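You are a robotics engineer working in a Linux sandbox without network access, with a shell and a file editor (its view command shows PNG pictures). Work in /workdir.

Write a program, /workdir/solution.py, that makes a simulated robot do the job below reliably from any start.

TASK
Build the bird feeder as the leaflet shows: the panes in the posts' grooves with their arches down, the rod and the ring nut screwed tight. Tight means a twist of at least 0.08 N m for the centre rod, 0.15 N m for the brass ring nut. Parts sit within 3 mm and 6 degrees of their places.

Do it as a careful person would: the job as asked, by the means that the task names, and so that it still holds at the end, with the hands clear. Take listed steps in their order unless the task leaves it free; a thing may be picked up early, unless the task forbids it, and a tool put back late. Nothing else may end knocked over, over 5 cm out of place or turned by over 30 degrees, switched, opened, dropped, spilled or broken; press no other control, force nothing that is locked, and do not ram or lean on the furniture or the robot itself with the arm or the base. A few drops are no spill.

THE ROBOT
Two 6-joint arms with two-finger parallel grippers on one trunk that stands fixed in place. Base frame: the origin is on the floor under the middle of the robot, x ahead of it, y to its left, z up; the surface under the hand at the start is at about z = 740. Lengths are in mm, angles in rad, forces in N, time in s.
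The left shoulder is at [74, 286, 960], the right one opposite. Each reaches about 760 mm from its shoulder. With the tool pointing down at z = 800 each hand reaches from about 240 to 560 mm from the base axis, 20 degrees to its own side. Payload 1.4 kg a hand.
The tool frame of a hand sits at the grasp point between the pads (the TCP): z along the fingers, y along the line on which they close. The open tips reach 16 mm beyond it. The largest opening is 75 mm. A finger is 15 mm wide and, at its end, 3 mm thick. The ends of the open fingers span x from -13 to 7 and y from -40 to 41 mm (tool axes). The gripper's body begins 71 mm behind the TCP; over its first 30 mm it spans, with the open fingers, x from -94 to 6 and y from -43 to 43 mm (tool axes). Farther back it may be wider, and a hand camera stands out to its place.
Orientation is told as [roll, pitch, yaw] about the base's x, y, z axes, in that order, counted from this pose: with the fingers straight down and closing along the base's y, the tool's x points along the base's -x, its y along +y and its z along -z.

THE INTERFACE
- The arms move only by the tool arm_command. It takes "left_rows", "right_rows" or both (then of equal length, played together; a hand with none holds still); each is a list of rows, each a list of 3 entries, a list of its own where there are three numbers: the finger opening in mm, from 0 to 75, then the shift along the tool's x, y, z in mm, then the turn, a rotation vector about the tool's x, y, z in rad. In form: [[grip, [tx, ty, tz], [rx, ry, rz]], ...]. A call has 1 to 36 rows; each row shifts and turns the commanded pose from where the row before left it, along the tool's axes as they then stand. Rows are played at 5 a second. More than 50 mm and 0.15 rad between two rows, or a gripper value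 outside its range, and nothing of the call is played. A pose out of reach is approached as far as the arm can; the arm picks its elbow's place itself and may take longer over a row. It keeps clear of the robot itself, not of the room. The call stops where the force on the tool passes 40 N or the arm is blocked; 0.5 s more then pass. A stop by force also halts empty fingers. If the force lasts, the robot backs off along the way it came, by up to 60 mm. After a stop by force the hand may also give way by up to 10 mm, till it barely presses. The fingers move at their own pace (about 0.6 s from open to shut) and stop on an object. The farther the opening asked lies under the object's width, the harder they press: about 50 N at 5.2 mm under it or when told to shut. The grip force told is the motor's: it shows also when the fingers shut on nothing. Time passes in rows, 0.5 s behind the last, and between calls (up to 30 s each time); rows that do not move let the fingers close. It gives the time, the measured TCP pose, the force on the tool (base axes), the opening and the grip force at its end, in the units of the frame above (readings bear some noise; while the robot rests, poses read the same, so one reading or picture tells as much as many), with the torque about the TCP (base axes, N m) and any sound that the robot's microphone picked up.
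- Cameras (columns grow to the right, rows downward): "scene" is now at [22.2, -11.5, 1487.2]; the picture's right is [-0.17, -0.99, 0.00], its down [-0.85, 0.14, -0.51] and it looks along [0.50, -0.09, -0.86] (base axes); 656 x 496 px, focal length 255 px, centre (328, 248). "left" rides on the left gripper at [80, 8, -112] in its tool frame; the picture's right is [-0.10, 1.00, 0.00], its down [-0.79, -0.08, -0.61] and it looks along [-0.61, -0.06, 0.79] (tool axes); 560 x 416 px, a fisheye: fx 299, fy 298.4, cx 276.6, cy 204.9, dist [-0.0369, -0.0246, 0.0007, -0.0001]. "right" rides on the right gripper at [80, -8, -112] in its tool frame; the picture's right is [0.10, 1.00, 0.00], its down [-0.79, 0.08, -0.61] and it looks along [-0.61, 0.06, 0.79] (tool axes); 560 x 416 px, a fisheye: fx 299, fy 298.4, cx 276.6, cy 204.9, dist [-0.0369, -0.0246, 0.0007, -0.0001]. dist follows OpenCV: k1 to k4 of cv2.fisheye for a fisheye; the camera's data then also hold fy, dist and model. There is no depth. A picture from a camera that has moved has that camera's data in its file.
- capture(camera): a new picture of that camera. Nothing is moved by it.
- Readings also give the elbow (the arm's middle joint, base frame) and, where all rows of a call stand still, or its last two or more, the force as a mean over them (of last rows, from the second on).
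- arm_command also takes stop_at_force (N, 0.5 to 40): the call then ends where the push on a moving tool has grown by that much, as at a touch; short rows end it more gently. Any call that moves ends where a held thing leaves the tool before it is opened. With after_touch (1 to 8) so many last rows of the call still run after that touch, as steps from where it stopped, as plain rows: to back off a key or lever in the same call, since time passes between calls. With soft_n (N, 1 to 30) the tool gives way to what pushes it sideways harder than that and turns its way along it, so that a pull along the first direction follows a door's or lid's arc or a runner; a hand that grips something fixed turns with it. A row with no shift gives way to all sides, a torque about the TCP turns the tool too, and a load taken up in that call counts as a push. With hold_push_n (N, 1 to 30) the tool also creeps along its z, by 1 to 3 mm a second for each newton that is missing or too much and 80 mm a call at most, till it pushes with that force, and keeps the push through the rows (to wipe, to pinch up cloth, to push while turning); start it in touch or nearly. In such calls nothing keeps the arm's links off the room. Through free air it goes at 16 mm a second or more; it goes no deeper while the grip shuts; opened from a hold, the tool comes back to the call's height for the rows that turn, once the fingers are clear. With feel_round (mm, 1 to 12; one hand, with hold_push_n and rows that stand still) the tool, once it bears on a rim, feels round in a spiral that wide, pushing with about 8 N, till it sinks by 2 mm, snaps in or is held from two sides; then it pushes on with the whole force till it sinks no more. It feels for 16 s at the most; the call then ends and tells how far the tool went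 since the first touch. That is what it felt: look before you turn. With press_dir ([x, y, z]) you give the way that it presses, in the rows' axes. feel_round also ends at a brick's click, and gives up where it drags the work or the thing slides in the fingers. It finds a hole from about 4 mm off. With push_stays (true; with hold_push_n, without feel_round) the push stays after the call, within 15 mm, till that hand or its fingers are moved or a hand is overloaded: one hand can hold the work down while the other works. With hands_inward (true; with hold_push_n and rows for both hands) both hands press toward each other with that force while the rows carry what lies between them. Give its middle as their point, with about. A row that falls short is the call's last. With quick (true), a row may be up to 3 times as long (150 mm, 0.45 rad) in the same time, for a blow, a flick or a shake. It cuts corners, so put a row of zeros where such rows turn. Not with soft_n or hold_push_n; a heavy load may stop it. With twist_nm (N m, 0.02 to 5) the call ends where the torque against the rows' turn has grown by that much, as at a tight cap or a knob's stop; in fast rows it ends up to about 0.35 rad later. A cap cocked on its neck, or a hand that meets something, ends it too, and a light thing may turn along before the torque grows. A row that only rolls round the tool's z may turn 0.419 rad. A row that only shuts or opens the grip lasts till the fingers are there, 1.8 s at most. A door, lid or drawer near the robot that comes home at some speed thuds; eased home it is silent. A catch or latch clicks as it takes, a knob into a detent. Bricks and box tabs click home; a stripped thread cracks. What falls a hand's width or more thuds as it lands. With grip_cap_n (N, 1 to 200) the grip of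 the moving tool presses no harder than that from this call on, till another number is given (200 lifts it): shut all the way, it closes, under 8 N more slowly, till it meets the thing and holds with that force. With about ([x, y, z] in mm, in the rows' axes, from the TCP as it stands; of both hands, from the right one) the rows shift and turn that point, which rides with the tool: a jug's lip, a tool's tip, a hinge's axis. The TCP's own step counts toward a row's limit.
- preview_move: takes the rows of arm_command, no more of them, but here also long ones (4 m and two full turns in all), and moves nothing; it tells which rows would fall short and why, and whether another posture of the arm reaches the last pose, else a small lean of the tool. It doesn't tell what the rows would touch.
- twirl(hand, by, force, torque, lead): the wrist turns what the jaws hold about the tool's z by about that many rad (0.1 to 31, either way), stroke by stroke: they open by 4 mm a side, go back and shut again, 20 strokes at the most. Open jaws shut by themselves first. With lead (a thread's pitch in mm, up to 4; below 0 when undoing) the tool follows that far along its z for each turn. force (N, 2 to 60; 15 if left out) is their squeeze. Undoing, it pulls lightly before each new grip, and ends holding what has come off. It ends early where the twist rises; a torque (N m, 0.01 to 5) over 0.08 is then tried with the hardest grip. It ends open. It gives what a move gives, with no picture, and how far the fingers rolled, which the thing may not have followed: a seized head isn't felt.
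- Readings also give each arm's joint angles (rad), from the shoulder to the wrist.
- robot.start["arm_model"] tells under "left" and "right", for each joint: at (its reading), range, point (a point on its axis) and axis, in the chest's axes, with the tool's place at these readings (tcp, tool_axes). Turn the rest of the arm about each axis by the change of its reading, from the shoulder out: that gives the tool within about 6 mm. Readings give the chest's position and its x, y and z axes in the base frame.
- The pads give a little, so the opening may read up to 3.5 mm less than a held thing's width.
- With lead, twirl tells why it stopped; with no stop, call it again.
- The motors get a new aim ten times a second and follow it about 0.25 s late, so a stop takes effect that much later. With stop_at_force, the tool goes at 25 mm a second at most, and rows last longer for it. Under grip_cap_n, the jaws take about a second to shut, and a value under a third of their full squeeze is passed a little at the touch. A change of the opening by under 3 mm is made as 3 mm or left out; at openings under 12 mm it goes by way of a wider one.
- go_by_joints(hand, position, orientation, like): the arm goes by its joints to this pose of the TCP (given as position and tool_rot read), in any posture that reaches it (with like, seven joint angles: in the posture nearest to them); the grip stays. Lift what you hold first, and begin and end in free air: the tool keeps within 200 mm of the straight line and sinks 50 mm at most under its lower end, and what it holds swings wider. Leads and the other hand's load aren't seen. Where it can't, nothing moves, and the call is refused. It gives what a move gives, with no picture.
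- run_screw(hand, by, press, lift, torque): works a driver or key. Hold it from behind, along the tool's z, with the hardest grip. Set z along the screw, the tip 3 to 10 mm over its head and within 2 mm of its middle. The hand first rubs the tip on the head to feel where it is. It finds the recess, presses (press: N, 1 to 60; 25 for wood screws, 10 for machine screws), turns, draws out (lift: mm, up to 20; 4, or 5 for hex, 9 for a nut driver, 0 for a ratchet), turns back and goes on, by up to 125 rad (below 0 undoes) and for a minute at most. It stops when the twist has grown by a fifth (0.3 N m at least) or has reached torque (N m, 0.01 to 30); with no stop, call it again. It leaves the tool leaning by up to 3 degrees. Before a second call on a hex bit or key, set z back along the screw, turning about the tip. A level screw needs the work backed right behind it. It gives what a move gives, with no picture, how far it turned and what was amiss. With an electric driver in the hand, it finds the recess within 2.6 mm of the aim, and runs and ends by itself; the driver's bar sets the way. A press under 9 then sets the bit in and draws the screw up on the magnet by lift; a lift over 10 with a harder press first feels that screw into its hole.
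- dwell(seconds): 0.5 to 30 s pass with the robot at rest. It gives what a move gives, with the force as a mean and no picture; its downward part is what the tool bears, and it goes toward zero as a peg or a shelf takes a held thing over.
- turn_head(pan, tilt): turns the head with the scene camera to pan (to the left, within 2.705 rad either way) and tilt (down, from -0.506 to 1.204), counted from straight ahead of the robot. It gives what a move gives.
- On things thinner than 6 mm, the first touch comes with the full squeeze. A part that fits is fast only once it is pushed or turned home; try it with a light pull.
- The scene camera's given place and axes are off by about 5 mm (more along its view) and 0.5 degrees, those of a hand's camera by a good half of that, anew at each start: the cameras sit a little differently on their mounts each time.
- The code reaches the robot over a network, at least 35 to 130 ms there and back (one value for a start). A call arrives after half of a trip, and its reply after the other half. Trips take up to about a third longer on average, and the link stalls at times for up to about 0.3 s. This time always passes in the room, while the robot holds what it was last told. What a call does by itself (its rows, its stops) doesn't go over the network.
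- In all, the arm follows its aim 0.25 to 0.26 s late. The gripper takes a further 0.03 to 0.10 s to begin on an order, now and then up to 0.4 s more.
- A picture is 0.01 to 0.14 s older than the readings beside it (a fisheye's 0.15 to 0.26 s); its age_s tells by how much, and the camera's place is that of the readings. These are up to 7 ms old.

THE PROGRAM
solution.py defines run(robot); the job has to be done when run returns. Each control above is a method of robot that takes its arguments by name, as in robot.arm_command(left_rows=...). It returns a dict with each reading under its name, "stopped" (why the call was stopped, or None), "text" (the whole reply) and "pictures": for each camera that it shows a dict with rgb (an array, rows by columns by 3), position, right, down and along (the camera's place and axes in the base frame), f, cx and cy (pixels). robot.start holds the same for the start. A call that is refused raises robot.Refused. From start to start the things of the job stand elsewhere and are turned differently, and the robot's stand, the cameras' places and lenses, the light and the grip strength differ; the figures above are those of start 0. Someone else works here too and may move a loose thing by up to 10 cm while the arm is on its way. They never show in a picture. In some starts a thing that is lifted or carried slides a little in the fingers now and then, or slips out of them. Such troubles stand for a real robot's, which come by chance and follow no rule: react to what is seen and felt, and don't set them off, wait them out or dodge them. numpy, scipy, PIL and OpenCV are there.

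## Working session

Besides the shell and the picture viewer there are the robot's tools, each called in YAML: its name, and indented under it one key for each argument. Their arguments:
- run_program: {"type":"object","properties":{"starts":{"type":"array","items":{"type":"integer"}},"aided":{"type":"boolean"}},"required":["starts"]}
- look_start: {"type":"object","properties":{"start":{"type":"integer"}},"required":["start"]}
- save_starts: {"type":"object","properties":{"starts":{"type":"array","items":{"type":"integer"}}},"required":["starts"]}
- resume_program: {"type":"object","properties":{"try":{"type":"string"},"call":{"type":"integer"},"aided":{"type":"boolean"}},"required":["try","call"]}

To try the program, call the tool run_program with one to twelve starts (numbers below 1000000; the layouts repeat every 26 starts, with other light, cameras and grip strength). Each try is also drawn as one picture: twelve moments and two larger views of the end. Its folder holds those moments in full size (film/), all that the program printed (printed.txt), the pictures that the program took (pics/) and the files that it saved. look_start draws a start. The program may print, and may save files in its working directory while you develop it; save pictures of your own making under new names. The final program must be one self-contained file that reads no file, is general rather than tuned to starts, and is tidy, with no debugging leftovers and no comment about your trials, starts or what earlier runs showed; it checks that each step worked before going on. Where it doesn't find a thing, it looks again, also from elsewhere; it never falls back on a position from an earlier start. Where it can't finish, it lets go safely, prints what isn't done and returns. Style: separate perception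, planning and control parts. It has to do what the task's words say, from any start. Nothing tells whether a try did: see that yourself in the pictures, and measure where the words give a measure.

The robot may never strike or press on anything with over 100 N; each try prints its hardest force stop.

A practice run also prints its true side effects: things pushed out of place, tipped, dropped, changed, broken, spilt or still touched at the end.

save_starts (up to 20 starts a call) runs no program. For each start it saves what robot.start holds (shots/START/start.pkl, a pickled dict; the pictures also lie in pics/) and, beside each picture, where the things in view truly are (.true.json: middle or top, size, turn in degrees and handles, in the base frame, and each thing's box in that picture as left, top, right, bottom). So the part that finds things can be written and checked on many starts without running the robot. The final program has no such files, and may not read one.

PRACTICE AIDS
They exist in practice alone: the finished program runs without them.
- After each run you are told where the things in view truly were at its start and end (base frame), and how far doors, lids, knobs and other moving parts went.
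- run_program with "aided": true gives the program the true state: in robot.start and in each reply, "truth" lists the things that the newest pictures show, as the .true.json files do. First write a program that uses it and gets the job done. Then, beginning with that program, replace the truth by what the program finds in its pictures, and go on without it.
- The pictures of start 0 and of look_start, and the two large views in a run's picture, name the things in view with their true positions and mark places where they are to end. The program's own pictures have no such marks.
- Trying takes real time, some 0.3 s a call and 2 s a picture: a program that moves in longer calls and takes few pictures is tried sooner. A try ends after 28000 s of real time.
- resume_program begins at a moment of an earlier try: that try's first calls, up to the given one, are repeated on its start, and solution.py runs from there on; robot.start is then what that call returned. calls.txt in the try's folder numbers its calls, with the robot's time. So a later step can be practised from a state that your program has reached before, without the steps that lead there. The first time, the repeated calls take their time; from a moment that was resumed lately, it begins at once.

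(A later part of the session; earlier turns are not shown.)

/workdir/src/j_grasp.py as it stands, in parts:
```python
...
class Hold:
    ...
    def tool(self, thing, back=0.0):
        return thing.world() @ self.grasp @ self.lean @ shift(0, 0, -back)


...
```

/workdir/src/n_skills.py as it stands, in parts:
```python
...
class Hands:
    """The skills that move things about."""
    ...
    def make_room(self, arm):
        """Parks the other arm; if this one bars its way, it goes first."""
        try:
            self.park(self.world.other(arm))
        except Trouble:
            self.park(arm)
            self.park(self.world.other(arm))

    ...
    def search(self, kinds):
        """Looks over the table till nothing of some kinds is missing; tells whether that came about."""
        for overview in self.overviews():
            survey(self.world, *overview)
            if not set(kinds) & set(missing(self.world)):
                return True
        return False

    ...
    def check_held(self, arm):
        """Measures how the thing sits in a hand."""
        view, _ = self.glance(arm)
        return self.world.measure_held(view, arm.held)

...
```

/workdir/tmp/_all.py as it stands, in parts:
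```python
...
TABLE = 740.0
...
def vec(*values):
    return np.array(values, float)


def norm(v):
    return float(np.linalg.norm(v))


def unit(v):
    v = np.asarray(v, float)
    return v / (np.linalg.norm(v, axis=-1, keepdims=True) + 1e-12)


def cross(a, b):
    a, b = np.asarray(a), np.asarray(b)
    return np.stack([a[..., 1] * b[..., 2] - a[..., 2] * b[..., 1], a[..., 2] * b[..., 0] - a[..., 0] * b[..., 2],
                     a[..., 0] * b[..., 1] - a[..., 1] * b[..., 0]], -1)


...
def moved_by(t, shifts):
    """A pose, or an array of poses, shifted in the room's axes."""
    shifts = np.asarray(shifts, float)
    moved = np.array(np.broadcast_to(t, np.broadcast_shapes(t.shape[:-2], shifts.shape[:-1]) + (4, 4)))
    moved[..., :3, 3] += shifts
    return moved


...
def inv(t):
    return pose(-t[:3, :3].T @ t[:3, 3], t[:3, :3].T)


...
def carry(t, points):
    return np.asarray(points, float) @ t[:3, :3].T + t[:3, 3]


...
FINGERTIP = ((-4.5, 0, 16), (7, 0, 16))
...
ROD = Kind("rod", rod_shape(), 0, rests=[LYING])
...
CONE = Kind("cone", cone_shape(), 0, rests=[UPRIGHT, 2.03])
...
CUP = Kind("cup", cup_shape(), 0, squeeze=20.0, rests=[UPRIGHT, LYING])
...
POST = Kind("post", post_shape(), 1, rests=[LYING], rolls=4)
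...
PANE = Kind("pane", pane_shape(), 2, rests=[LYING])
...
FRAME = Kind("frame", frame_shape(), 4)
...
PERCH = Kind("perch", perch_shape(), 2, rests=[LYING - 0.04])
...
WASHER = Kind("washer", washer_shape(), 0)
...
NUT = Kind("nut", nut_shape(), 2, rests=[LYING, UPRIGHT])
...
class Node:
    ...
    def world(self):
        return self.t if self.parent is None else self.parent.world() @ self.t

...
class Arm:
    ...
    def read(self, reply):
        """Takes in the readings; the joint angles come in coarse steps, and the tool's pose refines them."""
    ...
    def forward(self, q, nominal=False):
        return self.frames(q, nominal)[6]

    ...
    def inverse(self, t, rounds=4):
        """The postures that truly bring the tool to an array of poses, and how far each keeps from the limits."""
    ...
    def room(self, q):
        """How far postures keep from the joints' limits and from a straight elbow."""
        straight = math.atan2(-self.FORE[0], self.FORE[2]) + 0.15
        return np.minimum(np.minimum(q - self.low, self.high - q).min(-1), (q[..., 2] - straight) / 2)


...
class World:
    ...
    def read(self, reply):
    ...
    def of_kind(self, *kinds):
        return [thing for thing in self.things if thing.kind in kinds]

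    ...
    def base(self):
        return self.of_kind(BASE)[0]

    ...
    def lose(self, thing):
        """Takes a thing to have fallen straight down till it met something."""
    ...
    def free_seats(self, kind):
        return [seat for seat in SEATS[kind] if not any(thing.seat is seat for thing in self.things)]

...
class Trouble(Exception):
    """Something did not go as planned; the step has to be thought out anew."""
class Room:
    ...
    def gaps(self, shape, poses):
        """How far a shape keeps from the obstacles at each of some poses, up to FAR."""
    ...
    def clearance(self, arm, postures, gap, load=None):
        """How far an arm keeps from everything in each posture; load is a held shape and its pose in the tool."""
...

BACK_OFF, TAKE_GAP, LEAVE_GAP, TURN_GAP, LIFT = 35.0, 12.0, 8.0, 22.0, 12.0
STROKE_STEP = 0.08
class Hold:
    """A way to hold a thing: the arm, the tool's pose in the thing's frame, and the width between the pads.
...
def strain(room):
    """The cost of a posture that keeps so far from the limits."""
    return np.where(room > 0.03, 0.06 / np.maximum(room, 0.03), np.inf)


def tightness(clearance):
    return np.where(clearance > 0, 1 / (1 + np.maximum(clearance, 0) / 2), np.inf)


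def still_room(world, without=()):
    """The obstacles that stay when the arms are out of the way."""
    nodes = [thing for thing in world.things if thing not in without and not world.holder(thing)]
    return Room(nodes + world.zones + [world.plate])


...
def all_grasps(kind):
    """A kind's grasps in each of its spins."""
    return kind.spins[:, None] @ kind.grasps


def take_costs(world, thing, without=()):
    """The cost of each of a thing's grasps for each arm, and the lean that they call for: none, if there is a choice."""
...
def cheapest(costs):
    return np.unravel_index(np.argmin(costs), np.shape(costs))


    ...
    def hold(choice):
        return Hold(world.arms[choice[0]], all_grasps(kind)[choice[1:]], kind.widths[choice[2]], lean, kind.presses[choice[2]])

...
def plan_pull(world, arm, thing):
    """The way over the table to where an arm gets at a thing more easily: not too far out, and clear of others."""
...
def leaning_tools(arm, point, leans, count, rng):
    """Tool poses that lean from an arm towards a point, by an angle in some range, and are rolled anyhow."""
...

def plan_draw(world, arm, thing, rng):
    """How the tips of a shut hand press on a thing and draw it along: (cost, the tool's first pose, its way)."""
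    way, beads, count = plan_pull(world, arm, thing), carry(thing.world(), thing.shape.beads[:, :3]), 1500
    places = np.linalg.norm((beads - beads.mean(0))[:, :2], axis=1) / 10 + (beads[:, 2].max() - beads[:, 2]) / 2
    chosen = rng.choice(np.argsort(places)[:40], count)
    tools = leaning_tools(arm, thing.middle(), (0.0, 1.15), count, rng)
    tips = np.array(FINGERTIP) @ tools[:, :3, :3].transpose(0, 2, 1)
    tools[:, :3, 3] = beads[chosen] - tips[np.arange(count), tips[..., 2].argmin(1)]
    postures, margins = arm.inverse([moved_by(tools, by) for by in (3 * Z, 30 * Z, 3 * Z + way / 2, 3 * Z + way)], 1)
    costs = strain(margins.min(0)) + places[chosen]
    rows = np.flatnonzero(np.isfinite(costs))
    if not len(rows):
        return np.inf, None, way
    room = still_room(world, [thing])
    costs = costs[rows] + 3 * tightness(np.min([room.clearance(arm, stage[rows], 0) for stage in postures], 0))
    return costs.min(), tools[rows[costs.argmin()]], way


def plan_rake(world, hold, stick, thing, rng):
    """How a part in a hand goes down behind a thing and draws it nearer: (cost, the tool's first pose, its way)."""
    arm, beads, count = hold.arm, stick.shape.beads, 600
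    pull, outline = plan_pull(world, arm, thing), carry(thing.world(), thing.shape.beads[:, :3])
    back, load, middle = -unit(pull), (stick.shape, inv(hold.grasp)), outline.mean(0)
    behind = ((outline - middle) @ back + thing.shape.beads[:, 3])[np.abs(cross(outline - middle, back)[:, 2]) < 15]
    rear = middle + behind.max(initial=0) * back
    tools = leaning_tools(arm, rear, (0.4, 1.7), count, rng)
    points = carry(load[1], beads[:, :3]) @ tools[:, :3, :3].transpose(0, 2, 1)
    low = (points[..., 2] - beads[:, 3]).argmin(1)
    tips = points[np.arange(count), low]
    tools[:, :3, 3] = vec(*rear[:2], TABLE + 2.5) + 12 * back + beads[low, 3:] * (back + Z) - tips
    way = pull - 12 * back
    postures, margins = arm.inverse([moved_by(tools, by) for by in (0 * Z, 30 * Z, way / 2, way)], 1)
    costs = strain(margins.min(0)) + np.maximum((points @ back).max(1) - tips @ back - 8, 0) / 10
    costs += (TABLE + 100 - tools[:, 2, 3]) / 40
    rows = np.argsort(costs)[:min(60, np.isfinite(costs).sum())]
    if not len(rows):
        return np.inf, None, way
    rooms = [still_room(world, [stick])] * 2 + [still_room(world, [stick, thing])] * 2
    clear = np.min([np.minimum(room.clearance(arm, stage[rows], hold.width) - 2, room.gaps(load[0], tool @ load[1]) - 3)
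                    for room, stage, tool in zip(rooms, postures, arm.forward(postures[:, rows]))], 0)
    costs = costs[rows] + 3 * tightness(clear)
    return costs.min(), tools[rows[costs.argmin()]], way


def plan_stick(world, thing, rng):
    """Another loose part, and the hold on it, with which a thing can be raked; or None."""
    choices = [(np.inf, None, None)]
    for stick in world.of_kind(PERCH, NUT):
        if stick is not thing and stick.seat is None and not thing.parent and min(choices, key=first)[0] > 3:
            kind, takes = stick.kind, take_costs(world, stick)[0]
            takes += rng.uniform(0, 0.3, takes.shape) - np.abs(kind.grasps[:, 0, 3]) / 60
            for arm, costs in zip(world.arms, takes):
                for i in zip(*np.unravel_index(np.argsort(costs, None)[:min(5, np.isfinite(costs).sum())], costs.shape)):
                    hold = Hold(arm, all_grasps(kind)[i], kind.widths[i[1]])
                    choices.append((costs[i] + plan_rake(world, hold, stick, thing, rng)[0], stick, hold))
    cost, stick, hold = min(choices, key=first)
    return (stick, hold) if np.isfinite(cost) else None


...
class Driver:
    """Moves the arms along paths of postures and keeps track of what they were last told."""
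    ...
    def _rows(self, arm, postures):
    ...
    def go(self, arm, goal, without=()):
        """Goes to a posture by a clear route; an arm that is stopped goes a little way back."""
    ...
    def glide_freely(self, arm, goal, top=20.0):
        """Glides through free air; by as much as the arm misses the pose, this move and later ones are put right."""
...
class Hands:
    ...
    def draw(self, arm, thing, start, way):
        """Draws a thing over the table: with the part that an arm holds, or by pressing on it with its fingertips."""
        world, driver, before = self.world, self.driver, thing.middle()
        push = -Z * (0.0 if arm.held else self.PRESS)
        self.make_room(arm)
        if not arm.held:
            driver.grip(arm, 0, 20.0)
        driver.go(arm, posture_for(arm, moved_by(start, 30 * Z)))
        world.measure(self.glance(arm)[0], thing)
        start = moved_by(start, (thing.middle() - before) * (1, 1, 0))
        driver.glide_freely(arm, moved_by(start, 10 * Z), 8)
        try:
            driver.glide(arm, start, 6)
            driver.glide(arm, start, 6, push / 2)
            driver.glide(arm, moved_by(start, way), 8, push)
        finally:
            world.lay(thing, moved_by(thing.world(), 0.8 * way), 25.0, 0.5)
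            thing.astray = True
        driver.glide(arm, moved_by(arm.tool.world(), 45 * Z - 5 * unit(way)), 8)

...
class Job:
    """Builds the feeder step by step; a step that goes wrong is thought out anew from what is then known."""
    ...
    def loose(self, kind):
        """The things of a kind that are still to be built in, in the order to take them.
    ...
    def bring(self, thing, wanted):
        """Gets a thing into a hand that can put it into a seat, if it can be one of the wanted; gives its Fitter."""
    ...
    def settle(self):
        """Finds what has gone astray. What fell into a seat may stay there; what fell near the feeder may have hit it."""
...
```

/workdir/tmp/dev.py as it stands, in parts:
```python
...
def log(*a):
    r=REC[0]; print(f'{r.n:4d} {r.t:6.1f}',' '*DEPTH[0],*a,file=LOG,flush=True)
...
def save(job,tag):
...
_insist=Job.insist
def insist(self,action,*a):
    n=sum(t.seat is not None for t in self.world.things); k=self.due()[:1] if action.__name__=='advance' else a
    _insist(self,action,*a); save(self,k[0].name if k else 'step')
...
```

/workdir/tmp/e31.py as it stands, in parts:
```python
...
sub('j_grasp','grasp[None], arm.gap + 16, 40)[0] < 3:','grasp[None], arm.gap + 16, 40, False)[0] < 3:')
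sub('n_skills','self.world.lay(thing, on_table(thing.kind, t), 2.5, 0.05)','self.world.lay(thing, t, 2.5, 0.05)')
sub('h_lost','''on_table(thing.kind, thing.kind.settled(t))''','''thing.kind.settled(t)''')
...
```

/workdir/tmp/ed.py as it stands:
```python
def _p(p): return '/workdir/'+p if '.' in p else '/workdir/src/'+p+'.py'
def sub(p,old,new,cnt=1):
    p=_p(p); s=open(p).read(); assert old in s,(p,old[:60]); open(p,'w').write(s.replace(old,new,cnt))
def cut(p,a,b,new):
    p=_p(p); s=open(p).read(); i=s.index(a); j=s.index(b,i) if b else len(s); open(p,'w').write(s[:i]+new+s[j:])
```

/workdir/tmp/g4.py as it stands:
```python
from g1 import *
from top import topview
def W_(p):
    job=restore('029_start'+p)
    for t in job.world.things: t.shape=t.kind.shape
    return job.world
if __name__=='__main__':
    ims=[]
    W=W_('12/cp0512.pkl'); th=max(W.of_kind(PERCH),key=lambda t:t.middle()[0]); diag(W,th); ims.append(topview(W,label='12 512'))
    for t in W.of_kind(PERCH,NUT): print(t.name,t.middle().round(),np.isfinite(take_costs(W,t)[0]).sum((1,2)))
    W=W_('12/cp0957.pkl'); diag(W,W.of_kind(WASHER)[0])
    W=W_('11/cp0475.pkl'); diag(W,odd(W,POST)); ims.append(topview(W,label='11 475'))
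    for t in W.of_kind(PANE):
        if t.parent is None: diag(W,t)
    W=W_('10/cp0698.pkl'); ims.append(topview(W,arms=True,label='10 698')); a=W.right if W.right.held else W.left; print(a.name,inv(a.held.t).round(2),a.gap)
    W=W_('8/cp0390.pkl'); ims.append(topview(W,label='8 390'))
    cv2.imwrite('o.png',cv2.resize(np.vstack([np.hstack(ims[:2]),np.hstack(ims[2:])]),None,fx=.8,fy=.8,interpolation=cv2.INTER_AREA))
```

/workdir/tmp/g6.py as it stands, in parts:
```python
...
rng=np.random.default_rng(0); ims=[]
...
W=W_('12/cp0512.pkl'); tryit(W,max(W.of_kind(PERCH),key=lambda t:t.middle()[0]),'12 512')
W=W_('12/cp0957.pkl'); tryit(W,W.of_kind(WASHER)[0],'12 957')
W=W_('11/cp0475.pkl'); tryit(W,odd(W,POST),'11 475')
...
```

run_program:
  starts: [12,3]

```text
start 12: the program ran to its end; ended at 609 s after 263 calls; force stops 0; side effects: none; picture: runs/030_start12/film.png
truly, at the start (base frame, mm): feeder base middle [540.0, 94.0, 759.0], turned -90.0 degrees; seed cone middle [306.0, -241.0, 759.0], turned 171.0 degrees; grooved post middle [466.0, -216.0, 806.0], turned 90.0 degrees; feeder pane middle [464.0, -314.0, 793.0], turned -90.0 degrees; green perch middle [369.0, -128.0, 745.0], turned -101.0 degrees; grooved post middle [512.0, -216.0, 806.0], turned 90.0 degrees; feeder pane middle [504.0, -314.0, 793.0], turned -90.0 degrees; green perch middle [663.0, 96.0, 745.0], turned 85.0 degrees; grooved post middle [558.0, -216.0, 806.0], turned 90.0 degrees; feeder pane middle [544.0, -314.0, 793.0], turned -90.0 degrees; green perch middle [556.0, -112.0, 764.0], turned -90.0 degrees; grooved post middle [604.0, -216.0, 806.0], turned 90.0 degrees; feeder pane middle [584.0, -314.0, 793.0], turned -90.0 degrees; green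 perch middle [751.0, -92.0, 745.0], turned 122.0 degrees; top frame middle [544.0, 310.0, 746.0], turned -93.0 degrees; blue water cup middle [728.0, 76.0, 757.0], turned 73.0 degrees
truly, at the end (base frame, mm): feeder base middle [540.0, 94.0, 759.0], turned -90.0 degrees; seed cone middle [367.0, -243.0, 759.0], turned 170.0 degrees; grooved post middle [364.0, 216.0, 748.0], turned -4.0 degrees; feeder pane middle [307.0, 16.0, 741.0], turned -170.0 degrees; green perch middle [369.0, -128.0, 745.0], turned -101.0 degrees; grooved post middle [512.0, -216.0, 806.0], turned 90.0 degrees; feeder pane middle [504.0, -314.0, 793.0], turned -90.0 degrees; green perch middle [663.0, 96.0, 745.0], turned 85.0 degrees; grooved post middle [558.0, -216.0, 806.0], turned 90.0 degrees; feeder pane middle [544.0, -314.0, 793.0], turned -90.0 degrees; green perch middle [556.0, -112.0, 764.0], turned -90.0 degrees; grooved post middle [604.0, -216.0, 806.0], turned 90.0 degrees; feeder pane middle [584.0, -314.0, 793.0], turned -90.0 degrees; green perch middle [751.0, -92.0, 745.0], turned 122.0 degrees; top frame middle [535.0, 302.0, 746.0], turned -91.0 degrees; blue water cup middle [729.0, 73.0, 757.0], turned 73.0 degrees
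perch:none perch:none washer@26:r681,125/130,side-6 nut@46:r628,11/45,side-6 cup@66:r704,1/25,side-1 cone@87:r254,60/70,side-1 frame@105:r480,12/25,side-0 pane@147:r304,57/70,side-0 pane@165:r361,14/25,side-0 post@214:r294,11/70,side3 post@238:r305,6/100,side1
calls 263 sim 609 wait 749 cpu 76

start 3: the program ran to its end; ended at 663 s after 302 calls; force stops 0; side effects: none; picture: runs/030_start3/film.png
truly, at the start (base frame, mm): feeder base middle [515.0, -60.0, 759.0], turned 9.0 degrees; seed cone middle [713.0, -344.0, 759.0], turned -32.0 degrees; grooved post middle [416.0, -366.0, 806.0], turned 90.0 degrees; feeder pane middle [414.0, -464.0, 793.0], turned -90.0 degrees; green perch middle [742.0, -83.0, 745.0], turned -70.0 degrees; grooved post middle [462.0, -366.0, 806.0], turned 90.0 degrees; feeder pane middle [454.0, -464.0, 793.0], turned -90.0 degrees; green perch middle [277.0, -530.0, 745.0], turned 161.0 degrees; grooved post middle [508.0, -366.0, 806.0], turned 90.0 degrees; feeder pane middle [494.0, -464.0, 793.0], turned -90.0 degrees; green perch middle [723.0, -208.0, 745.0], turned 167.0 degrees; grooved post middle [554.0, -366.0, 806.0], turned 90.0 degrees; feeder pane middle [534.0, -464.0, 793.0], turned -90.0 degrees; green perch middle [227.0, -237.0, 745.0], turned 178.0 degrees; top frame middle [362.0, 142.0, 746.0], turned -74.0 degrees; blue water cup middle [306.0, 28.0, 757.0], turned -57.0 degrees
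truly, at the end (base frame, mm): feeder base middle [510.0, -61.0, 759.0], turned 7.0 degrees; seed cone middle [629.0, -296.0, 759.0], turned -32.0 degrees; grooved post middle [252.0, 339.0, 748.0], turned 18.0 degrees; feeder pane middle [314.0, 476.0, 741.0], turned -179.0 degrees; green perch middle [745.0, -82.0, 745.0], turned -70.0 degrees; grooved post middle [462.0, -366.0, 806.0], turned 90.0 degrees; feeder pane middle [454.0, -464.0, 793.0], turned -90.0 degrees; green perch middle [277.0, -530.0, 745.0], turned 161.0 degrees; grooved post middle [508.0, -366.0, 806.0], turned 90.0 degrees; feeder pane middle [494.0, -464.0, 793.0], turned -90.0 degrees; green perch middle [723.0, -208.0, 745.0], turned 167.0 degrees; grooved post middle [554.0, -366.0, 806.0], turned 90.0 degrees; feeder pane middle [534.0, -464.0, 793.0], turned -90.0 degrees; green perch middle [227.0, -237.0, 745.0], turned 178.0 degrees; top frame middle [362.0, 142.0, 746.0], turned -74.0 degrees; blue water cup middle [306.0, 28.0, 757.0], turned -57.0 degrees
perch@23:r712,-4/45,side-0 perch@41:r716,-1/45,side-0 washer@63:r530,22/25,side-3 nut@83:r579,127/130,side17 cup@103:r458,44/45,side-9 cone@130:r653,98/100,side1 frame@148:r338,-0/45,side0 pane@192:r240,122/130,side3 pane@210:r278,33/45,side4 post@253:r188,-0/45,side-0 post@277:r188,3/45,side0
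calls 302 sim 662 wait 851 cpu 82
```

```bash
cd /workdir; for s in 12 3; do grep -A9 " draw " runs/030_start$s/dev.txt | grep -E "draw|glide" | cut -c1-130; done
```

```text
  26   71.4  draw left washer [681.7 546.1 759.9] [ -65.   -112.58    0.  ]
  31   84.8    glide off [1.  0.8 4.2] [10. -5. -3.]
  32   85.8    glide off [0.9 0.3 2.9] [ 5. -3. -5.]
  33   90.0    glide off [0.8 4.1 0.9] [13. -8.  5.]
  34   92.1    glide off [-0.5 -0.2 -3. ] [ 8.  5. -1.]
  46  114.3  draw left nut [677.5 346.1 778.2] [-38.97 -22.5    0.  ]
  51  121.2    glide off [ 1.8 -1.2  2.5] [ 2. -2. -2.]
  52  122.2    glide off [1.8 0.4 1.2] [ -0. -10.   1.]
  53  124.2    glide off [-14.2  -1.6 -22.4] [-9. 71. -2.]
  54  126.2    glide off [ 0.8 -0.5 -0.9] [ 1. -2.  3.]
  66  152.0  draw left cup [721.9  82.6 783.9] [ -0. -25.   0.]
  71  163.8    glide off [-0.4 -3.3  1.2] [-1.  1. -7.]
  72  164.8    glide off [-1.1  0.4 -3.9] [ 5.  9. -3.]
  73  166.5    glide off [-1.4 10.6 -8.1] [30. 24. 17.]
  74  168.7    glide off [ 0.3  0.3 -3.7] [2. 7. 2.]
  87  201.9  draw right cone [ 312.8 -231.4  793.8] [70.  0.  0.]
  92  215.4    glide off [-0.7 -0.1 -0.5] [-3.  4.  0.]
  93  216.4    glide off [-0.8 -0.3 -0.8] [ 4.  0. -1.]
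  94  219.1    glide off [-8.8 -2.  -1. ] [-5. 31. -8.]
  95  221.1    glide off [ 0.  -1.   0.2] [-4. -3. -2.]
 105  241.8  draw left frame [538.2 348.7 769.3] [-17.68 -17.68   0.  ]
 111  258.7    glide off [ 1.6 -0.7  0.7] [ 1. -7. -2.]
 112  259.7    glide off [-0.4  1.  -1.4] [1. 7. 4.]
 113  261.4    glide off [ 2.7  4.  -1.6] [12. -4. 13.]
 114  263.4    glide off [0.9 0.9 0.3] [ 4. -2.  5.]
 147  340.2  draw left pane [269.6  72.2 759.5] [ 49.5 -49.5   0. ]
 152  350.1    glide off [-1.   0.4  0.3] [ 2.  0. -3.]
 153  351.1    glide off [ 0.   1.5 -0.5] [-1.  6. -2.]
 154  353.7    glide off [-8.1  9.5 -1. ] [31. 37. -3.]
 155  355.8    glide off [ 0.4  0.6 -0.4] [3. 3. 1.]
 165  375.3  draw left pane [300.9  31.1 759.2] [ -0. -25.   0.]
 170  385.4    glide off [-0.2  1.3 -0.4] [ 1.  4. -1.]
 171  386.5    glide off [-1.4  0.6 -0.9] [ 1.  5. -3.]
 172  388.1    glide off [-2.8  9.3 -1.1] [40.  8.  2.]
 173  390.2    glide off [1.6 0.7 0.4] [ 2. -3.  2.]
 214  487.9  draw left post [344.5 218.  771.6] [ 60.62 -35.     0.  ]
 219  501.6    glide off [-0.2 -1.1 -0.2] [-2. -2. -4.]
 220  502.7    glide off [-0.3  0.  -0.6] [-2.  3. -3.]
 221  505.3    glide off [-6.1  1.1 -7.8] [ 3. 23. -5.]
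 222  507.4    glide off [-0.   0.6  0.4] [-1. -2. -4.]
 238  542.3  draw left post [358.1 219.4 772.1] [ 50.  -86.6   0. ]
 243  556.4    glide off [-0.3 -0.2 -0.2] [ 2.  3. -3.]
 244  557.4    glide off [-0.3 -0.1 -1. ] [-3.  1. -1.]
 245  560.9    glide off [-4.3  1.2 -7.7] [ 7. 15. -7.]
 246  563.0    glide off [ 0.3  0.2 -0.7] [1. 0. 4.]
  23   60.2  draw right perch [ 719.  -110.6  761.9] [-38.97 -22.5    0.  ]
  28   74.4    glide off [ 2.  -2.3  2.2] [ 4. -6. -5.]
  29   75.3    glide off [-3.5 -0.7 -9.4] [-4. 18. -4.]
  30   77.3    glide off [-2.2 -1.2 -9.7] [-6.  5. -8.]
  31   79.3    glide off [ 0.4  0.4 -3.6] [ 1.  3. -6.]
  41  100.6  draw right perch [ 722.6 -104.2  764.7] [-38.97 -22.5    0.  ]
  47  112.0    glide off [-0.3 -2.4  0.6] [-3. -2. -4.]
  48  113.0    glide off [-6.8 -0.5 -7.9] [-11.  28.   3.]
  49  115.0    glide off [-2.6 -4.9 -9.6] [-11.  15.  -8.]
  50  117.0    glide off [-1.3  1.3 -1.1] [-2.  4. -0.]
  63  153.1  draw left washer [585.3 301.5 766.1] [-21.65 -12.5    0.  ]
  68  163.9    glide off [-0.4 -1.4 -0.6] [-1. -3. -3.]
  69  164.9    glide off [-2.1  0.8 -2.9] [-3.  8.  5.]
  70  166.5    glide off [-0.2  2.  -3.3] [10.  2.  8.]
  71  168.5    glide off [-1.2  0.3 -1.7] [1. 6. 4.]
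  83  190.1  draw left nut [611.4 442.6 779.1] [-125.57   33.65    0.  ]
  88  198.4    glide off [1.6 0.5 3. ] [  4. -10.   1.]
  89  199.4    glide off [-6.7 -1.3 -8.6] [-6. 29.  3.]
  90  203.4    glide off [-15.2  -6.8 -19.7] [-36.  69.   6.]
  91  205.4    glide off [1.4 0.9 0.5] [ 5. -8. -0.]
 103  232.5  draw left cup [509.4 191.2 790.6] [-43.47  11.65   0.  ]
 108  242.1    glide off [-1.4 -0.3 -1. ] [ 1. -1. -2.]
 109  243.1    glide off [-3.1  1.3 -4.4] [ 5. 10.  1.]
 110  245.1    glide off [-15.6   4.4 -14. ] [22. 61. -3.]
 111  247.1    glide off [-1.1  0.2 -1.7] [ 0.  0. -1.]
 130  291.9  draw right cone [ 707.1 -343.2  790. ] [-86.6  50.    0. ]
 135  300.9    glide off [1.2 1.5 0.5] [-0. -3.  0.]
 136  301.9    glide off [ 0.4 -0.8 -0. ] [-1.  0.  0.]
 137  305.3    glide off [ 0.9 -0.1 -1.7] [ 4. -5.  2.]
 138  307.3    glide off [-0.5 -0.7 -3.5] [ 0.  2. -1.]
 148  327.9  draw left frame [353.3 169.  768.3] [ 31.82 -31.82   0.  ]
 154  345.2    glide off [ 0.8 -0.9 -0.1] [-3. -0. -4.]
 155  346.2    glide off [ 0.  -1.4 -0.3] [-3. -1. -6.]
 156  348.2    glide off [-3.7  1.  -6.8] [ 5. 11. -6.]
 157  350.2    glide off [ 0.7 -0.4 -0.2] [ 0. -1.  1.]
 192  424.9  draw left pane [302.8 323.7 759.3] [  0. 130.   0.]
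 197  435.1    glide off [ 0.2 -0.8 -0.3] [ 1. -3. -1.]
 198  436.1    glide off [-0.1  0.  -0.5] [-0.  2. -1.]
 199  440.3    glide off [-1.6 -7.1  0.2] [-25.  11.   1.]
 200  442.3    glide off [ 0.9 -1.5 -0.5] [-1.  0. -8.]
 210  461.2  draw left pane [299.2 444.6 759.3] [22.5  38.97  0.  ]
 215  469.1    glide off [ 0.7 -0.7  0.2] [ 1. -0. -4.]
 216  470.1    glide off [-0.   0.  -0.3] [-5. -1. -1.]
 217  472.1    glide off [-8.3 -7.6 -0.2] [-31.  29.   5.]
 218  474.1    glide off [0.4 0.2 0.6] [ 1. -2. -2.]
 253  552.0  draw left post [247.8 338.6 772. ] [45.  0.  0.]
 258  561.9    glide off [-0.4 -0.1 -0.2] [1. 1. 3.]
 259  562.9    glide off [-0.4 -0.2 -0.4] [-2.  6.  2.]
 260  564.9    glide off [-4.8  0.4 -2. ] [ 2. 20.  0.]
 261  566.9    glide off [-0.   2.2  1.4] [ 2. -2. -0.]
 277  600.1  draw left post [246.1 334.3 771.8] [45.  0.  0.]
 282  613.0    glide off [-0.  -0.3 -0.1] [-2. -4.  2.]
 283  614.0    glide off [ 0.2 -0.9 -0.6] [-1. -2.  2.]
 284  616.0    glide off [-3.7  0.1 -4. ] [5. 4. 3.]
 285  618.0    glide off [-0.2  2.  -0.2] [ 2. -3.  2.]
```

```bash
cd /workdir/tmp; cat > e33.py <<'E'
from ed import *
cut('j_grasp','def plan_draw(','    tools = leaning_tools(arm, rear','''def rear_of(thing, back):
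    """The place on the table just behind the middle of a thing."""
    outline = carry(thing.world(), thing.shape.beads[:, :3])
    middle = outline.mean(0)
    behind = ((outline - middle) @ back + thing.shape.beads[:, 3])[np.abs(cross(outline - middle, back)[:, 2]) < 15]
    return vec(*middle[:2], TABLE) + behind.max(initial=0) * back


def plan_draw(world, arm, thing, rng):
    """How the tips of a shut hand draw a thing along: (cost, the tool's first pose, its way).

    They go down behind it, or on top of one that is thin or has a hollow there.
    """
    pull, count, rooms = plan_pull(world, arm, thing), 1500, [still_room(world, [thing])] * 4
    if thing.kind in (PANE, WASHER, NUT, CONE, CUP):
        beads = carry(thing.world(), thing.shape.beads[:, :3])
        costs = np.linalg.norm((beads - beads.mean(0))[:, :2], axis=1) / 5 + (beads[:, 2].max() - beads[:, 2]) / 2
        chosen = rng.choice(np.argsort(costs)[:40], count)
        points, costs, way = beads[chosen], costs[chosen], pull + 10 * unit(pull)
    else:
        leads, rooms[:2] = rng.uniform(5, 20, count), [still_room(world)] * 2
        points, costs, way = rear_of(thing, -unit(pull)) - np.outer(leads, unit(pull)), leads / 10, pull + 20 * unit(pull)
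    tools = leaning_tools(arm, thing.middle(), (0.0, 1.15), count, rng)
    tips = np.array(FINGERTIP) @ tools[:, :3, :3].transpose(0, 2, 1)
    tools[:, :3, 3] = points - tips[np.arange(count), tips[..., 2].argmin(1)]
    postures, margins = arm.inverse([moved_by(tools, by) for by in (4 * Z, 30 * Z, 4 * Z + way / 2, 4 * Z + way)], 1)
    costs += strain(margins.min(0)) + tools[:, 2, 2]
    rows = np.flatnonzero(np.isfinite(costs))
    if not len(rows):
        return np.inf, None, way
    clear = np.min([room.clearance(arm, stage[rows], 0) for room, stage in zip(rooms, postures)], 0)
    costs = costs[rows] + 3 * tightness(clear)
    return costs.min(), tools[rows[costs.argmin()]], way


def plan_rake(world, hold, stick, thing, rng):
    """How a part in a hand goes down behind a thing and draws it nearer: (cost, the tool's first pose, its way)."""
    arm, beads, count, load = hold.arm, stick.shape.beads, 600, (stick.shape, inv(hold.grasp))
    pull = plan_pull(world, arm, thing)
    back = -unit(pull)
    rear = rear_of(thing, back)
''')
sub('j_grasp',"tools[:, :3, 3] = vec(*rear[:2], TABLE + 2.5) + 12 * back","tools[:, :3, 3] = rear + 2.5 * Z + 12 * back")
sub('n_skills','''with the part that an arm holds, or by pressing on it with its fingertips."""''','''with the part that an arm holds, or with its fingertips, which press down."""''')
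sub('tmp/g6.py',"W=W_('12/cp0957.pkl');","print(plan_stick(W,max(W.of_kind(PERCH),key=lambda t:t.middle()[0]),rng))\nW=W_('12/cp0957.pkl'); print(plan_stick(W,W.of_kind(WASHER)[0],rng));")
E
python3 e33.py;  OMP_NUM_THREADS=1 python3 g6.py | head -8; sed -n '/ 500 .*CYCLE/,/ 512 /p' ../runs/029_start12/dev.txt | grep -v " fit" | head -30
```

```text
12 512 perch [751. -91. 745.] r 722 take [0 0] draw inf False [ -75. -130.    0.] 0.1s
None
(<_all.Thing object at 0x7f08c9e7bf70>, <_all.Hold object at 0x7f08ca185750>)
12 957 washer [699. 548. 745.] r 686 take [0 0] draw 0.50 (array([688., 548., 763.]), array([ 0.51,  0.37, -0.78])) [ -70. -121.    0.] 0.2s
11 475 post [ 504. -128.  748.] r 477 take [0 0] draw 2.67 (array([ 572., -132.,  756.]), array([ 0.27, -0.  , -0.96])) [-90.   0.   0.] 0.8s
11 475 pane [513. 212. 742.] r 461 take [32  0] draw 0.44 (array([511., 219., 759.]), array([ 0.15,  0.  , -0.99])) [-9. 34.  0.] 0.6s
11 475 pane [ 447. -214.  770.] r 397 take [ 4 13] draw 0.66 (array([ 445., -221.,  787.]), array([ 0.33,  0.21, -0.92])) [-17. -30.   0.] 0.7s
11 475 pane [ 185. -502.  742.] r 237 take [ 0 25] draw 1.73 (array([ 188., -505.,  759.]), array([ 0.01, -0.13, -0.99])) [99. 99.  0.] 0.2s
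 500 1181.5  CYCLE perch
 500 1181.5  find post
 500 1181.5   track_down post
 504 1189.0     LIKELY post 2 shots share 0.79 merit 165 lead 5 [ 247. -388.  749.] [-0.12  0.99  0.01]
 510 1202.0     LIKELY post 5 shots share 0.78 merit 373 lead 28 [ 247. -387.  749.] [0.04 1.   0.  ]
 510 1202.0  bring perch ([ 0. 83. 39.])
 510 1202.0   find perch None
```

```bash
cd /workdir/tmp; cat > g7.py <<'E'
from g4 import *
rng=np.random.default_rng(0)
W=W_('12/cp0512.pkl'); th=max(W.of_kind(PERCH),key=lambda t:t.middle()[0])
for a in W.arms: print(a.name,plan_pull(W,a,th), rear_of(th,-unit(plan_pull(W,a,th))))
for stick in W.of_kind(PERCH,NUT):
    if stick is th: continue
    kind,takes=stick.kind,take_costs(W,stick)[0]
    for arm,costs in zip(W.arms,takes):
        ok=np.argwhere(np.isfinite(costs)); out=[]
        for i in ok[rng.permutation(len(ok))[:40]]:
            h=Hold(arm,all_grasps(kind)[tuple(i)],kind.widths[i[1]]); c=plan_rake(W,h,stick,th,rng)[0]
            if np.isfinite(c): out.append((round(c,1),round(costs[tuple(i)],1),h.grasp[:3,3].round(),h.grasp[:3,2].round(1)))
        print(stick.name,stick.middle().round(),arm.name,len(ok),len(out)); [print('   ',o) for o in out[:4]]
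E
OMP_NUM_THREADS=1 python3 g7.py
```

```text
left [-86.603  50.      0.   ] [ 800.147 -112.276  740.   ]
right [ -65.    -112.583    0.   ] [767.75  -68.408 740.   ]
perch [ 556. -111.  765.] left 36 0
perch [ 556. -111.  765.] right 90 0
perch [ 374. -309.  745.] left 2 0
perch [ 374. -309.  745.] right 256 0
perch [668. 101. 745.] left 46 0
perch [668. 101. 745.] right 0 0
nut [691. 360. 752.] left 1 0
nut [691. 360. 752.] right 0 0
```

```bash
cd /workdir/tmp; cat > g7.py <<'E'
from g4 import *
rng=np.random.default_rng(0)
W=W_('12/cp0512.pkl'); thing=max(W.of_kind(PERCH),key=lambda t:t.middle()[0]); world=W
def dbg(hold,stick,count=600):
    arm, beads, load = hold.arm, stick.shape.beads, (stick.shape, inv(hold.grasp))
    pull = plan_pull(world, arm, thing); back = -unit(pull); rear = rear_of(thing, back)
    tools = leaning_tools(arm, rear, (0.4, 1.7), count, rng)
    points = carry(load[1], beads[:, :3]) @ tools[:, :3, :3].transpose(0, 2, 1)
    low = (points[..., 2] - beads[:, 3]).argmin(1); tips = points[np.arange(count), low]
    tools[:, :3, 3] = rear + 2.5 * Z + 12 * back + beads[low, 3:] * (back + Z) - tips
    way = pull - 12 * back
    postures, margins = arm.inverse([moved_by(tools, by) for by in (0 * Z, 30 * Z, way / 2, way)], 1)
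    rows=np.flatnonzero(margins.min(0)>.03)
    if not len(rows): return 'unreach %.2f'%margins.min(0).max()
    rooms = [still_room(world, [stick])] * 2 + [still_room(world, [stick, thing])] * 2
    cl=np.array([[room.clearance(arm, stage[rows], hold.width) - 2, room.gaps(load[0], tool @ load[1]) - 3] for room, stage, tool in zip(rooms, postures, arm.forward(postures[:, rows]))])
    j=cl.min((0,1)).argmax(); return len(rows),cl[:,:,j].round().tolist(),tools[rows[j]][:3,2:].T.round(1).tolist()
stick=W.of_kind(PERCH)[np.argmin([t.middle()[0] for t in W.of_kind(PERCH)])]; kind=PERCH; costs=take_costs(W,stick)[0][1]
ok=np.argwhere(np.isfinite(costs))
for i in ok[rng.permutation(len(ok))[:25]]:
    h=Hold(W.right,all_grasps(kind)[tuple(i)],kind.widths[i[1]]); print(h.grasp[:3,3].round(),h.grasp[:3,2].round(1),dbg(h,stick))
E
OMP_NUM_THREADS=1 python3 g7.py
```

```text
[-54.  15.  22.] [ 0.5 -0.9 -0.1] (99, [[4.0, 11.0], [5.0, 22.0], [-1.0, 22.0], [0.0, 22.0]], [[0.9, 0.4, -0.3], [755.6, -84.0, 843.0]])
[-8. 15. 22.] [-0.7 -0.7 -0.1] (31, [[-9.0, 11.0], [-9.0, 22.0], [-7.0, 22.0], [-10.0, 9.0]], [[0.9, 0.3, -0.3], [747.0, -57.8, 781.1]])
[-37.  16.   6.] [ 0.1 -0.9 -0.3] (39, [[4.0, 4.0], [4.0, 21.0], [-1.0, 22.0], [-9.0, 22.0]], [[1.0, -0.2, -0.1], [756.7, -63.4, 832.7]])
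[-7. 14. 20.] [ 0.3 -0.9  0. ] (77, [[4.0, 8.0], [4.0, 22.0], [-7.0, 22.0], [-9.0, 22.0]], [[0.7, 0.6, -0.3], [735.3, -42.1, 784.9]])
[35. 15. -3.] [-0.  -0.9 -0.5] (12, [[2.0, 6.0], [4.0, 22.0], [2.0, 22.0], [-11.0, 22.0]], [[0.9, 0.5, -0.1], [771.3, -41.1, 833.0]])
[18. 15. 22.] [ 0.2 -1.  -0.1] (35, [[3.0, 11.0], [4.0, 22.0], [-7.0, 22.0], [-9.0, 22.0]], [[0.7, 0.7, -0.1], [745.3, -39.6, 801.6]])
[-14.  15.  18.] [-0.  -1.   0.1] (20, [[-9.0, -10.0], [-4.0, 18.0], [-11.0, 22.0], [-13.0, 22.0]], [[0.9, 0.1, -0.4], [763.5, -92.4, 757.2]])
[-35.  15.   6.] [ 0.  -0.9 -0.3] (27, [[3.0, 5.0], [4.0, 22.0], [5.0, 22.0], [-8.0, 22.0]], [[1.0, -0.0, 0.0], [761.1, -59.6, 831.2]])
[35. 14.  4.] [ 0.  -1.  -0.2] (23, [[2.0, 13.0], [4.0, 22.0], [-1.0, 22.0], [-9.0, 22.0]], [[0.9, 0.5, 0.0], [757.4, -48.6, 829.6]])
[ 33.  15. -10.] [ 0.1 -1.   0. ] (47, [[1.0, 5.0], [3.0, 22.0], [4.0, 22.0], [-4.0, 22.0]], [[0.9, 0.4, -0.0], [757.3, -33.4, 829.8]])
[-7. 13. 18.] [-0.8 -0.6  0.1] (29, [[1.0, 11.0], [4.0, 22.0], [-4.0, 22.0], [-9.0, 22.0]], [[0.9, -0.1, -0.4], [757.4, -51.0, 785.4]])
[37. 16. -1.] [-0.1 -0.8 -0.6] (26, [[3.0, 11.0], [4.0, 22.0], [-4.0, 22.0], [-7.0, 22.0]], [[1.0, 0.3, -0.1], [779.9, -84.3, 831.8]])
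[ 1. 15. 22.] [ 0.2 -1.  -0.1] (26, [[-8.0, 11.0], [-8.0, 22.0], [-10.0, 22.0], [-12.0, 22.0]], [[0.6, 0.8, -0.2], [753.7, -48.8, 792.8]])
[-35.  15.  -1.] [ 0.  -0.8 -0.6] (8, [[2.0, 4.0], [4.0, 22.0], [-10.0, 22.0], [-12.0, 22.0]], [[1.0, -0.0, -0.0], [774.6, -76.3, 831.6]])
[ 7. 15. 22.] [-0.3 -0.9 -0.1] (56, [[4.0, 11.0], [4.0, 22.0], [-1.0, 22.0], [-7.0, 22.0]], [[0.8, 0.5, -0.3], [748.4, -50.6, 796.0]])
[-13.  16.  22.] [-0.5 -0.9 -0.1] (14, [[-5.0, -7.0], [4.0, 22.0], [-9.0, 22.0], [-7.0, 22.0]], [[0.8, 0.4, -0.5], [758.7, -90.1, 761.6]])
[-35.  14.  -7.] [-0.  -1.  -0.2] (34, [[3.0, 5.0], [4.0, 22.0], [4.0, 22.0], [-8.0, 22.0]], [[1.0, 0.1, 0.1], [756.8, -48.8, 833.9]])
[ 7. 13. 20.] [ 0.6 -0.8  0. ] (76, [[3.0, 10.0], [4.0, 22.0], [-3.0, 22.0], [-8.0, 22.0]], [[0.9, -0.0, -0.4], [758.6, -70.1, 784.9]])
[33. 15.  3.] [ 0.1 -1.  -0.2] (17, [[-2.0, 8.0], [3.0, 22.0], [0.0, 22.0], [-10.0, 22.0]], [[1.0, 0.3, 0.1], [767.1, -73.3, 828.8]])
[ 9. 15. 18.] [-0.7 -0.7  0.1] (38, [[3.0, 11.0], [4.0, 22.0], [1.0, 22.0], [-7.0, 12.0]], [[0.9, 0.2, -0.4], [740.3, -31.6, 779.5]])
[-37.  15.  -8.] [ 0.1 -1.  -0.2] (41, [[3.0, 9.0], [4.0, 22.0], [-2.0, 22.0], [-9.0, 22.0]], [[1.0, -0.1, -0.0], [756.2, -51.6, 835.4]])
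[14. 15. 18.] [ 0.  -1.   0.1] (27, [[-1.0, -4.0], [3.0, 22.0], [-3.0, 22.0], [-8.0, 22.0]], [[1.0, -0.1, -0.2], [767.4, -73.4, 779.4]])
[-19.  16.  18.] [ 0.3 -0.9  0.1] (30, [[3.0, 9.0], [4.0, 22.0], [-6.0, 22.0], [-9.0, 22.0]], [[0.9, 0.1, -0.4], [731.9, -4.7, 767.0]])
[-37.  16.   6.] [ 0.1 -0.9 -0.3] (36, [[3.0, 7.0], [4.0, 22.0], [-3.0, 22.0], [-7.0, 22.0]], [[1.0, -0.3, -0.0], [754.1, -72.5, 828.4]])
[-33.  16.  -5.] [-0.1 -0.9 -0.3] (14, [[2.0, 5.0], [4.0, 22.0], [-13.0, 22.0], [-12.0, 22.0]], [[0.7, 0.6, -0.3], [750.9, -39.1, 769.6]])
```

```bash
cd /workdir/tmp; cat > e34.py <<'E'
from ed import *
cut('j_grasp','def plan_draw(','def plan_stick(','''def plan_sweep(arm, rooms, tools, costs, way, gap, load=None):
    """The best of some tool poses to come down to and to go along a way from: (cost, pose, the clear part of the way).

    The first of two Rooms counts for coming down, the other for going along.
    """
    shares = np.linspace(min(35 / norm(way), 1), 1, 4)
    postures, margins = arm.inverse([moved_by(tools, by) for by in (30 * Z, 0 * Z, *np.outer(shares, way))], 1)
    costs = costs + strain(margins[:3].min(0))
    rows = np.argsort(costs)[:min(len(tools) // 5, np.isfinite(costs).sum())]
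    if not len(rows):
        return np.inf, None, way
    clear = np.array([rooms[i > 1].clearance(arm, stage[rows], gap, load) for i, stage in enumerate(postures)])
    stages = np.maximum.accumulate(3 * tightness(clear - 0.5) + strain(margins[:, rows]))[2:]
    costs = costs[rows] + stages + 2 * (1 - shares[:, None])
    length, row = cheapest(costs)
    return costs[length, row], tools[rows[row]], shares[length] * way


def plan_draw(world, arm, thing, rng):
    """How the tips of a shut hand draw a thing along, from just over where they touch; gives what plan_sweep does.

    They go down behind it, or on top of one that is thin or has a hollow there.
    """
    pull, count, rooms = plan_pull(world, arm, thing), 2000, [still_room(world, [thing])] * 2
    if thing.kind in (PANE, WASHER, NUT, CONE, CUP):
        beads = carry(thing.world(), thing.shape.beads[:, :3])
        costs = np.linalg.norm((beads - beads.mean(0))[:, :2], axis=1) / 5 + (beads[:, 2].max() - beads[:, 2]) / 2
        chosen = rng.choice(np.argsort(costs)[:40], count)
        points, costs, way = beads[chosen], costs[chosen], pull + 10 * unit(pull)
    else:
        leads, rooms[0] = rng.uniform(5, 20, count), still_room(world)
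        points, costs, way = rear_of(thing, -unit(pull)) - np.outer(leads, unit(pull)), leads / 10, pull + 20 * unit(pull)
    tools = leaning_tools(arm, thing.middle(), (0.0, 1.15), count, rng)
    tips = np.array(FINGERTIP) @ tools[:, :3, :3].transpose(0, 2, 1)
    tools[:, :3, 3] = points + HOVER * Z - tips[np.arange(count), tips[..., 2].argmin(1)]
    return plan_sweep(arm, rooms, tools, costs + tools[:, 2, 2], way, 0.0)


def plan_rake(world, hold, stick, thing, rng):
    """How a part in a hand goes down behind a thing and draws it nearer; gives what plan_sweep does."""
    arm, beads, count, load = hold.arm, stick.shape.beads, 600, (stick.shape, inv(hold.grasp))
    pull = plan_pull(world, arm, thing)
    back = -unit(pull)
    rear = rear_of(thing, back)
    tools = leaning_tools(arm, rear, (0.4, 1.7), count, rng)
    points = carry(load[1], beads[:, :3]) @ tools[:, :3, :3].transpose(0, 2, 1)
    low = (points[..., 2] - beads[:, 3]).argmin(1)
    tips = points[np.arange(count), low]
    tools[:, :3, 3] = rear + 2.5 * Z + 12 * back + beads[low, 3:] * (back + Z) - tips
    costs = np.maximum((points @ back).max(1) - tips @ back - 8, 0) / 10 + (TABLE + 100 - tools[:, 2, 3]) / 40
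    rooms = still_room(world, [stick]), still_room(world, [stick, thing])
    return plan_sweep(arm, rooms, tools, costs, pull - 12 * back, hold.width, load)


''')
sub('j_grasp','''BACK_OFF, TAKE_GAP, LEAVE_GAP, TURN_GAP, LIFT = 35.0, 12.0, 8.0, 22.0, 12.0''','''BACK_OFF, TAKE_GAP, LEAVE_GAP, TURN_GAP, LIFT, HOVER = 35.0, 12.0, 8.0, 22.0, 12.0, 4.0''')
sub('n_skills','''        push = -Z * (0.0 if arm.held else self.PRESS)
''','''        push, sink = (0 * Z, 0 * Z) if arm.held else (-self.PRESS * Z, -HOVER * Z)
''')
sub('n_skills','''(thing.middle() - before) * (1, 1, 0))
        driver.glide_freely(arm, moved_by(start, 10 * Z), 8)''','''(thing.middle() - before) * (1, 1, 0) + sink)
        driver.glide_freely(arm, moved_by(start, 10 * Z), 8)''')
E
python3 e34.py; grep -n "HOVER" ../src/*.py | wc -l; sed -i 's/print(plan_stick(\(.*\),rng))/t0=time.time(); print(plan_stick(\1,rng),time.time()-t0)/' g6.py; OMP_NUM_THREADS=1 python3 g6.py | head -8
```

```text
8
12 512 perch [751. -91. 745.] r 722 take [0 0] draw inf False [ -75. -130.    0.] 0.1s
(<_all.Thing object at 0x7fd28d067490>, <_all.Hold object at 0x7fd28d0a0b50>) 1.2578117847442627
(<_all.Thing object at 0x7fd28ce34230>, <_all.Hold object at 0x7fd28cdba050>) 2.8147780895233154
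12 957 washer [699. 548. 745.] r 686 take [0 0] draw 0.49 (array([689., 541., 765.]), array([ 0.76,  0.05, -0.65])) [ -70. -121.    0.] 0.3s
11 475 post [ 504. -128.  748.] r 477 take [0 0] draw inf (array([ 570., -136.,  760.]), array([ 0.24,  0.07, -0.97])) [-35.   0.   0.] 0.6s
11 475 pane [513. 212. 742.] r 461 take [32  0] draw 0.62 (array([514., 212., 764.]), array([ 0.22, -0.19, -0.96])) [-9. 34.  0.] 0.5s
11 475 pane [ 447. -214.  770.] r 397 take [ 4 13] draw 0.63 (array([ 442., -210.,  791.]), array([ 0.07,  0.04, -1.  ])) [-17. -30.   0.] 0.5s
11 475 pane [ 185. -502.  742.] r 237 take [ 0 25] draw 1.14 (array([ 191., -502.,  763.]), array([ 0.03, -0.06, -1.  ])) [99. 99.  0.] 0.2s
```

```bash
cd /workdir/tmp; grep -n "HOVER" ../src/*.py | cut -c1-150
```

```text
../src/j_grasp.py:7:BACK_OFF, TAKE_GAP, LEAVE_GAP, TURN_GAP, LIFT, HOVER = 35.0, 12.0, 8.0, 22.0, 12.0, 4.0
../src/j_grasp.py:353:    tools[:, :3, 3] = points + HOVER * Z - tips[np.arange(count), tips[..., 2].argmin(1)]
../src/n_skills.py:202:        push, sink = (0 * Z, 0 * Z) if arm.held else (-self.PRESS * Z, -HOVER * Z)
../src/o_fit.py:13:    HOVER, MOST_BIAS = 2.5, vec(8, 8, 8, 0.04, 0.04, 0.04)
../src/o_fit.py:124:        if self.height() > catch + self.HOVER + 4:
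../src/o_fit.py:125:            self.descend(catch + self.HOVER)
../src/o_fit.py:155:        self.descend(kind.hover + self.HOVER + self.RISES[0] + 10)
../src/o_fit.py:157:            self.align(kind.hover + self.HOVER, 1.3 * kind.play * aside)
```

```bash
cd /workdir/tmp; sed -i 's/LIFT, HOVER = /LIFT, TIPS_OVER = /; s/points + HOVER \* Z/points + TIPS_OVER * Z/; s/tightness(clear - 0.5)/tightness(clear)/; s|len(tools) // 5|len(tools) // 3|' ../src/j_grasp.py; sed -i 's/-HOVER \* Z/-TIPS_OVER * Z/' ../src/n_skills.py; OMP_NUM_THREADS=1 python3 g6.py | head -5
cat > x10.py <<'E'
# recovery drill: each part is dropped early in its carry, found, brought into a hand that could seat it, and put aside
DROP={'left':None,'armed':0,'rng':None}
_take=Hands.take
def take(self,hold,thing):
    _take(self,hold,thing); DROP['left']=None
    if DROP['armed'] and thing is DROP['thing']: DROP['left']=int(DROP['rng'].integers(2,14)); DROP['armed']-=1
Hands.take=take
_play=Driver.play
def play(self,arm,postures,**o):
    if not arm.held or DROP['left'] is None or o: return _play(self,arm,postures,**o)
    k=DROP['left']
    if len(postures)<=k: DROP['left']-=len(postures); return _play(self,arm,postures,**o)
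    DROP['left']=None; th=arm.held; rows=self._rows(arm,postures[:k+3])[:36]
    for _,r in rows[max(len(rows)-3,0):]: r[0]=min(arm.gap+14,75)
    self.reply=self.robot.arm_command(**{arm.name+'_rows':[r for _,r in rows]}); self.world.read(self.reply); self.aims[arm]=arm.q.copy(); self.grips[arm]=rows[-1][1][0]
    if arm.held: self.world.lose(th)
    log('DROP',th.name,th.middle().round()); raise Trouble('injected drop')
Driver.play=play
def cycle(job,kind,used):
    W=job.world; job.settle()
    if DROP['thing'] not in W.things:
        if DROP['thing'] is not None: job.hands.search([kind])
        DROP['thing']=([t for t in job.loose(kind) if t not in used] or job.loose(kind))[0]
    f=job.bring(DROP['thing'],W.free_seats(kind)[:1]); job.hands.make_room(f.arm)
    job.driver.go(f.arm,f.arm.inverse(f.tool(kind.entry+LIFT))[0]); ok=job.hands.check_held(f.arm)
    if not ok: ok=job.hands.check_held(f.arm)
    return ok
ORDER=[ROD]+[POST]*2+[PANE]*4+[PERCH,PERCH,WASHER,FRAME,ROD]
def script(job,resumed):
    Job.TRIES=6; W=job.world
    if not resumed: job.insist(job.begin); job.insist(job.place_base)
    DROP['rng']=np.random.default_rng(int(W.base.t[0,3]*1000)%100000); used=[]; res=[]
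    for kind in ORDER:
        DROP['armed'],DROP['thing']=1,None; n=REC[0].n; log('CYCLE',kind.name)
        try:
            for k in range(7):
                try: ok=cycle(job,kind,used); break
                except Trouble as e:
                    if k==6: raise
                    log('AGAIN',e)
            res.append(f'{kind.name}:ok{k}{"" if ok else "?"}@{n}')
        except Exception as e: log(traceback.format_exc()); res.append(f'{kind.name}:FAIL@{n}({e})')
        used.append(DROP['thing']); DROP['armed']=0; DROP['left']=None; save(job,'cycle')
        try: _insist(job,job.empty_hands)
        except Exception as e: log(traceback.format_exc()); res.append('no put-down'); break
    print(' '.join(res))
E
cd ..; python3 build.py tmp/rec.py tmp/dev.py tmp/x10.py
```

```text
12 512 perch [751. -91. 745.] r 722 take [0 0] draw inf False [ -75. -130.    0.] 0.1s
(<_all.Thing object at 0x7feb68a13490>, <_all.Hold object at 0x7feb7cea98c0>) 1.243593692779541
(<_all.Thing object at 0x7feb6878c230>, <_all.Hold object at 0x7feb68715fd0>) 3.9793312549591064
12 957 washer [699. 548. 745.] r 686 take [0 0] draw 0.45 (array([689., 541., 765.]), array([ 0.76,  0.05, -0.65])) [ -70. -121.    0.] 0.3s
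11 475 post [ 504. -128.  748.] r 477 take [0 0] draw 3.02 (array([ 576., -133.,  759.]), array([ 0.31,  0.03, -0.95])) [-90.   0.   0.] 0.9s
```

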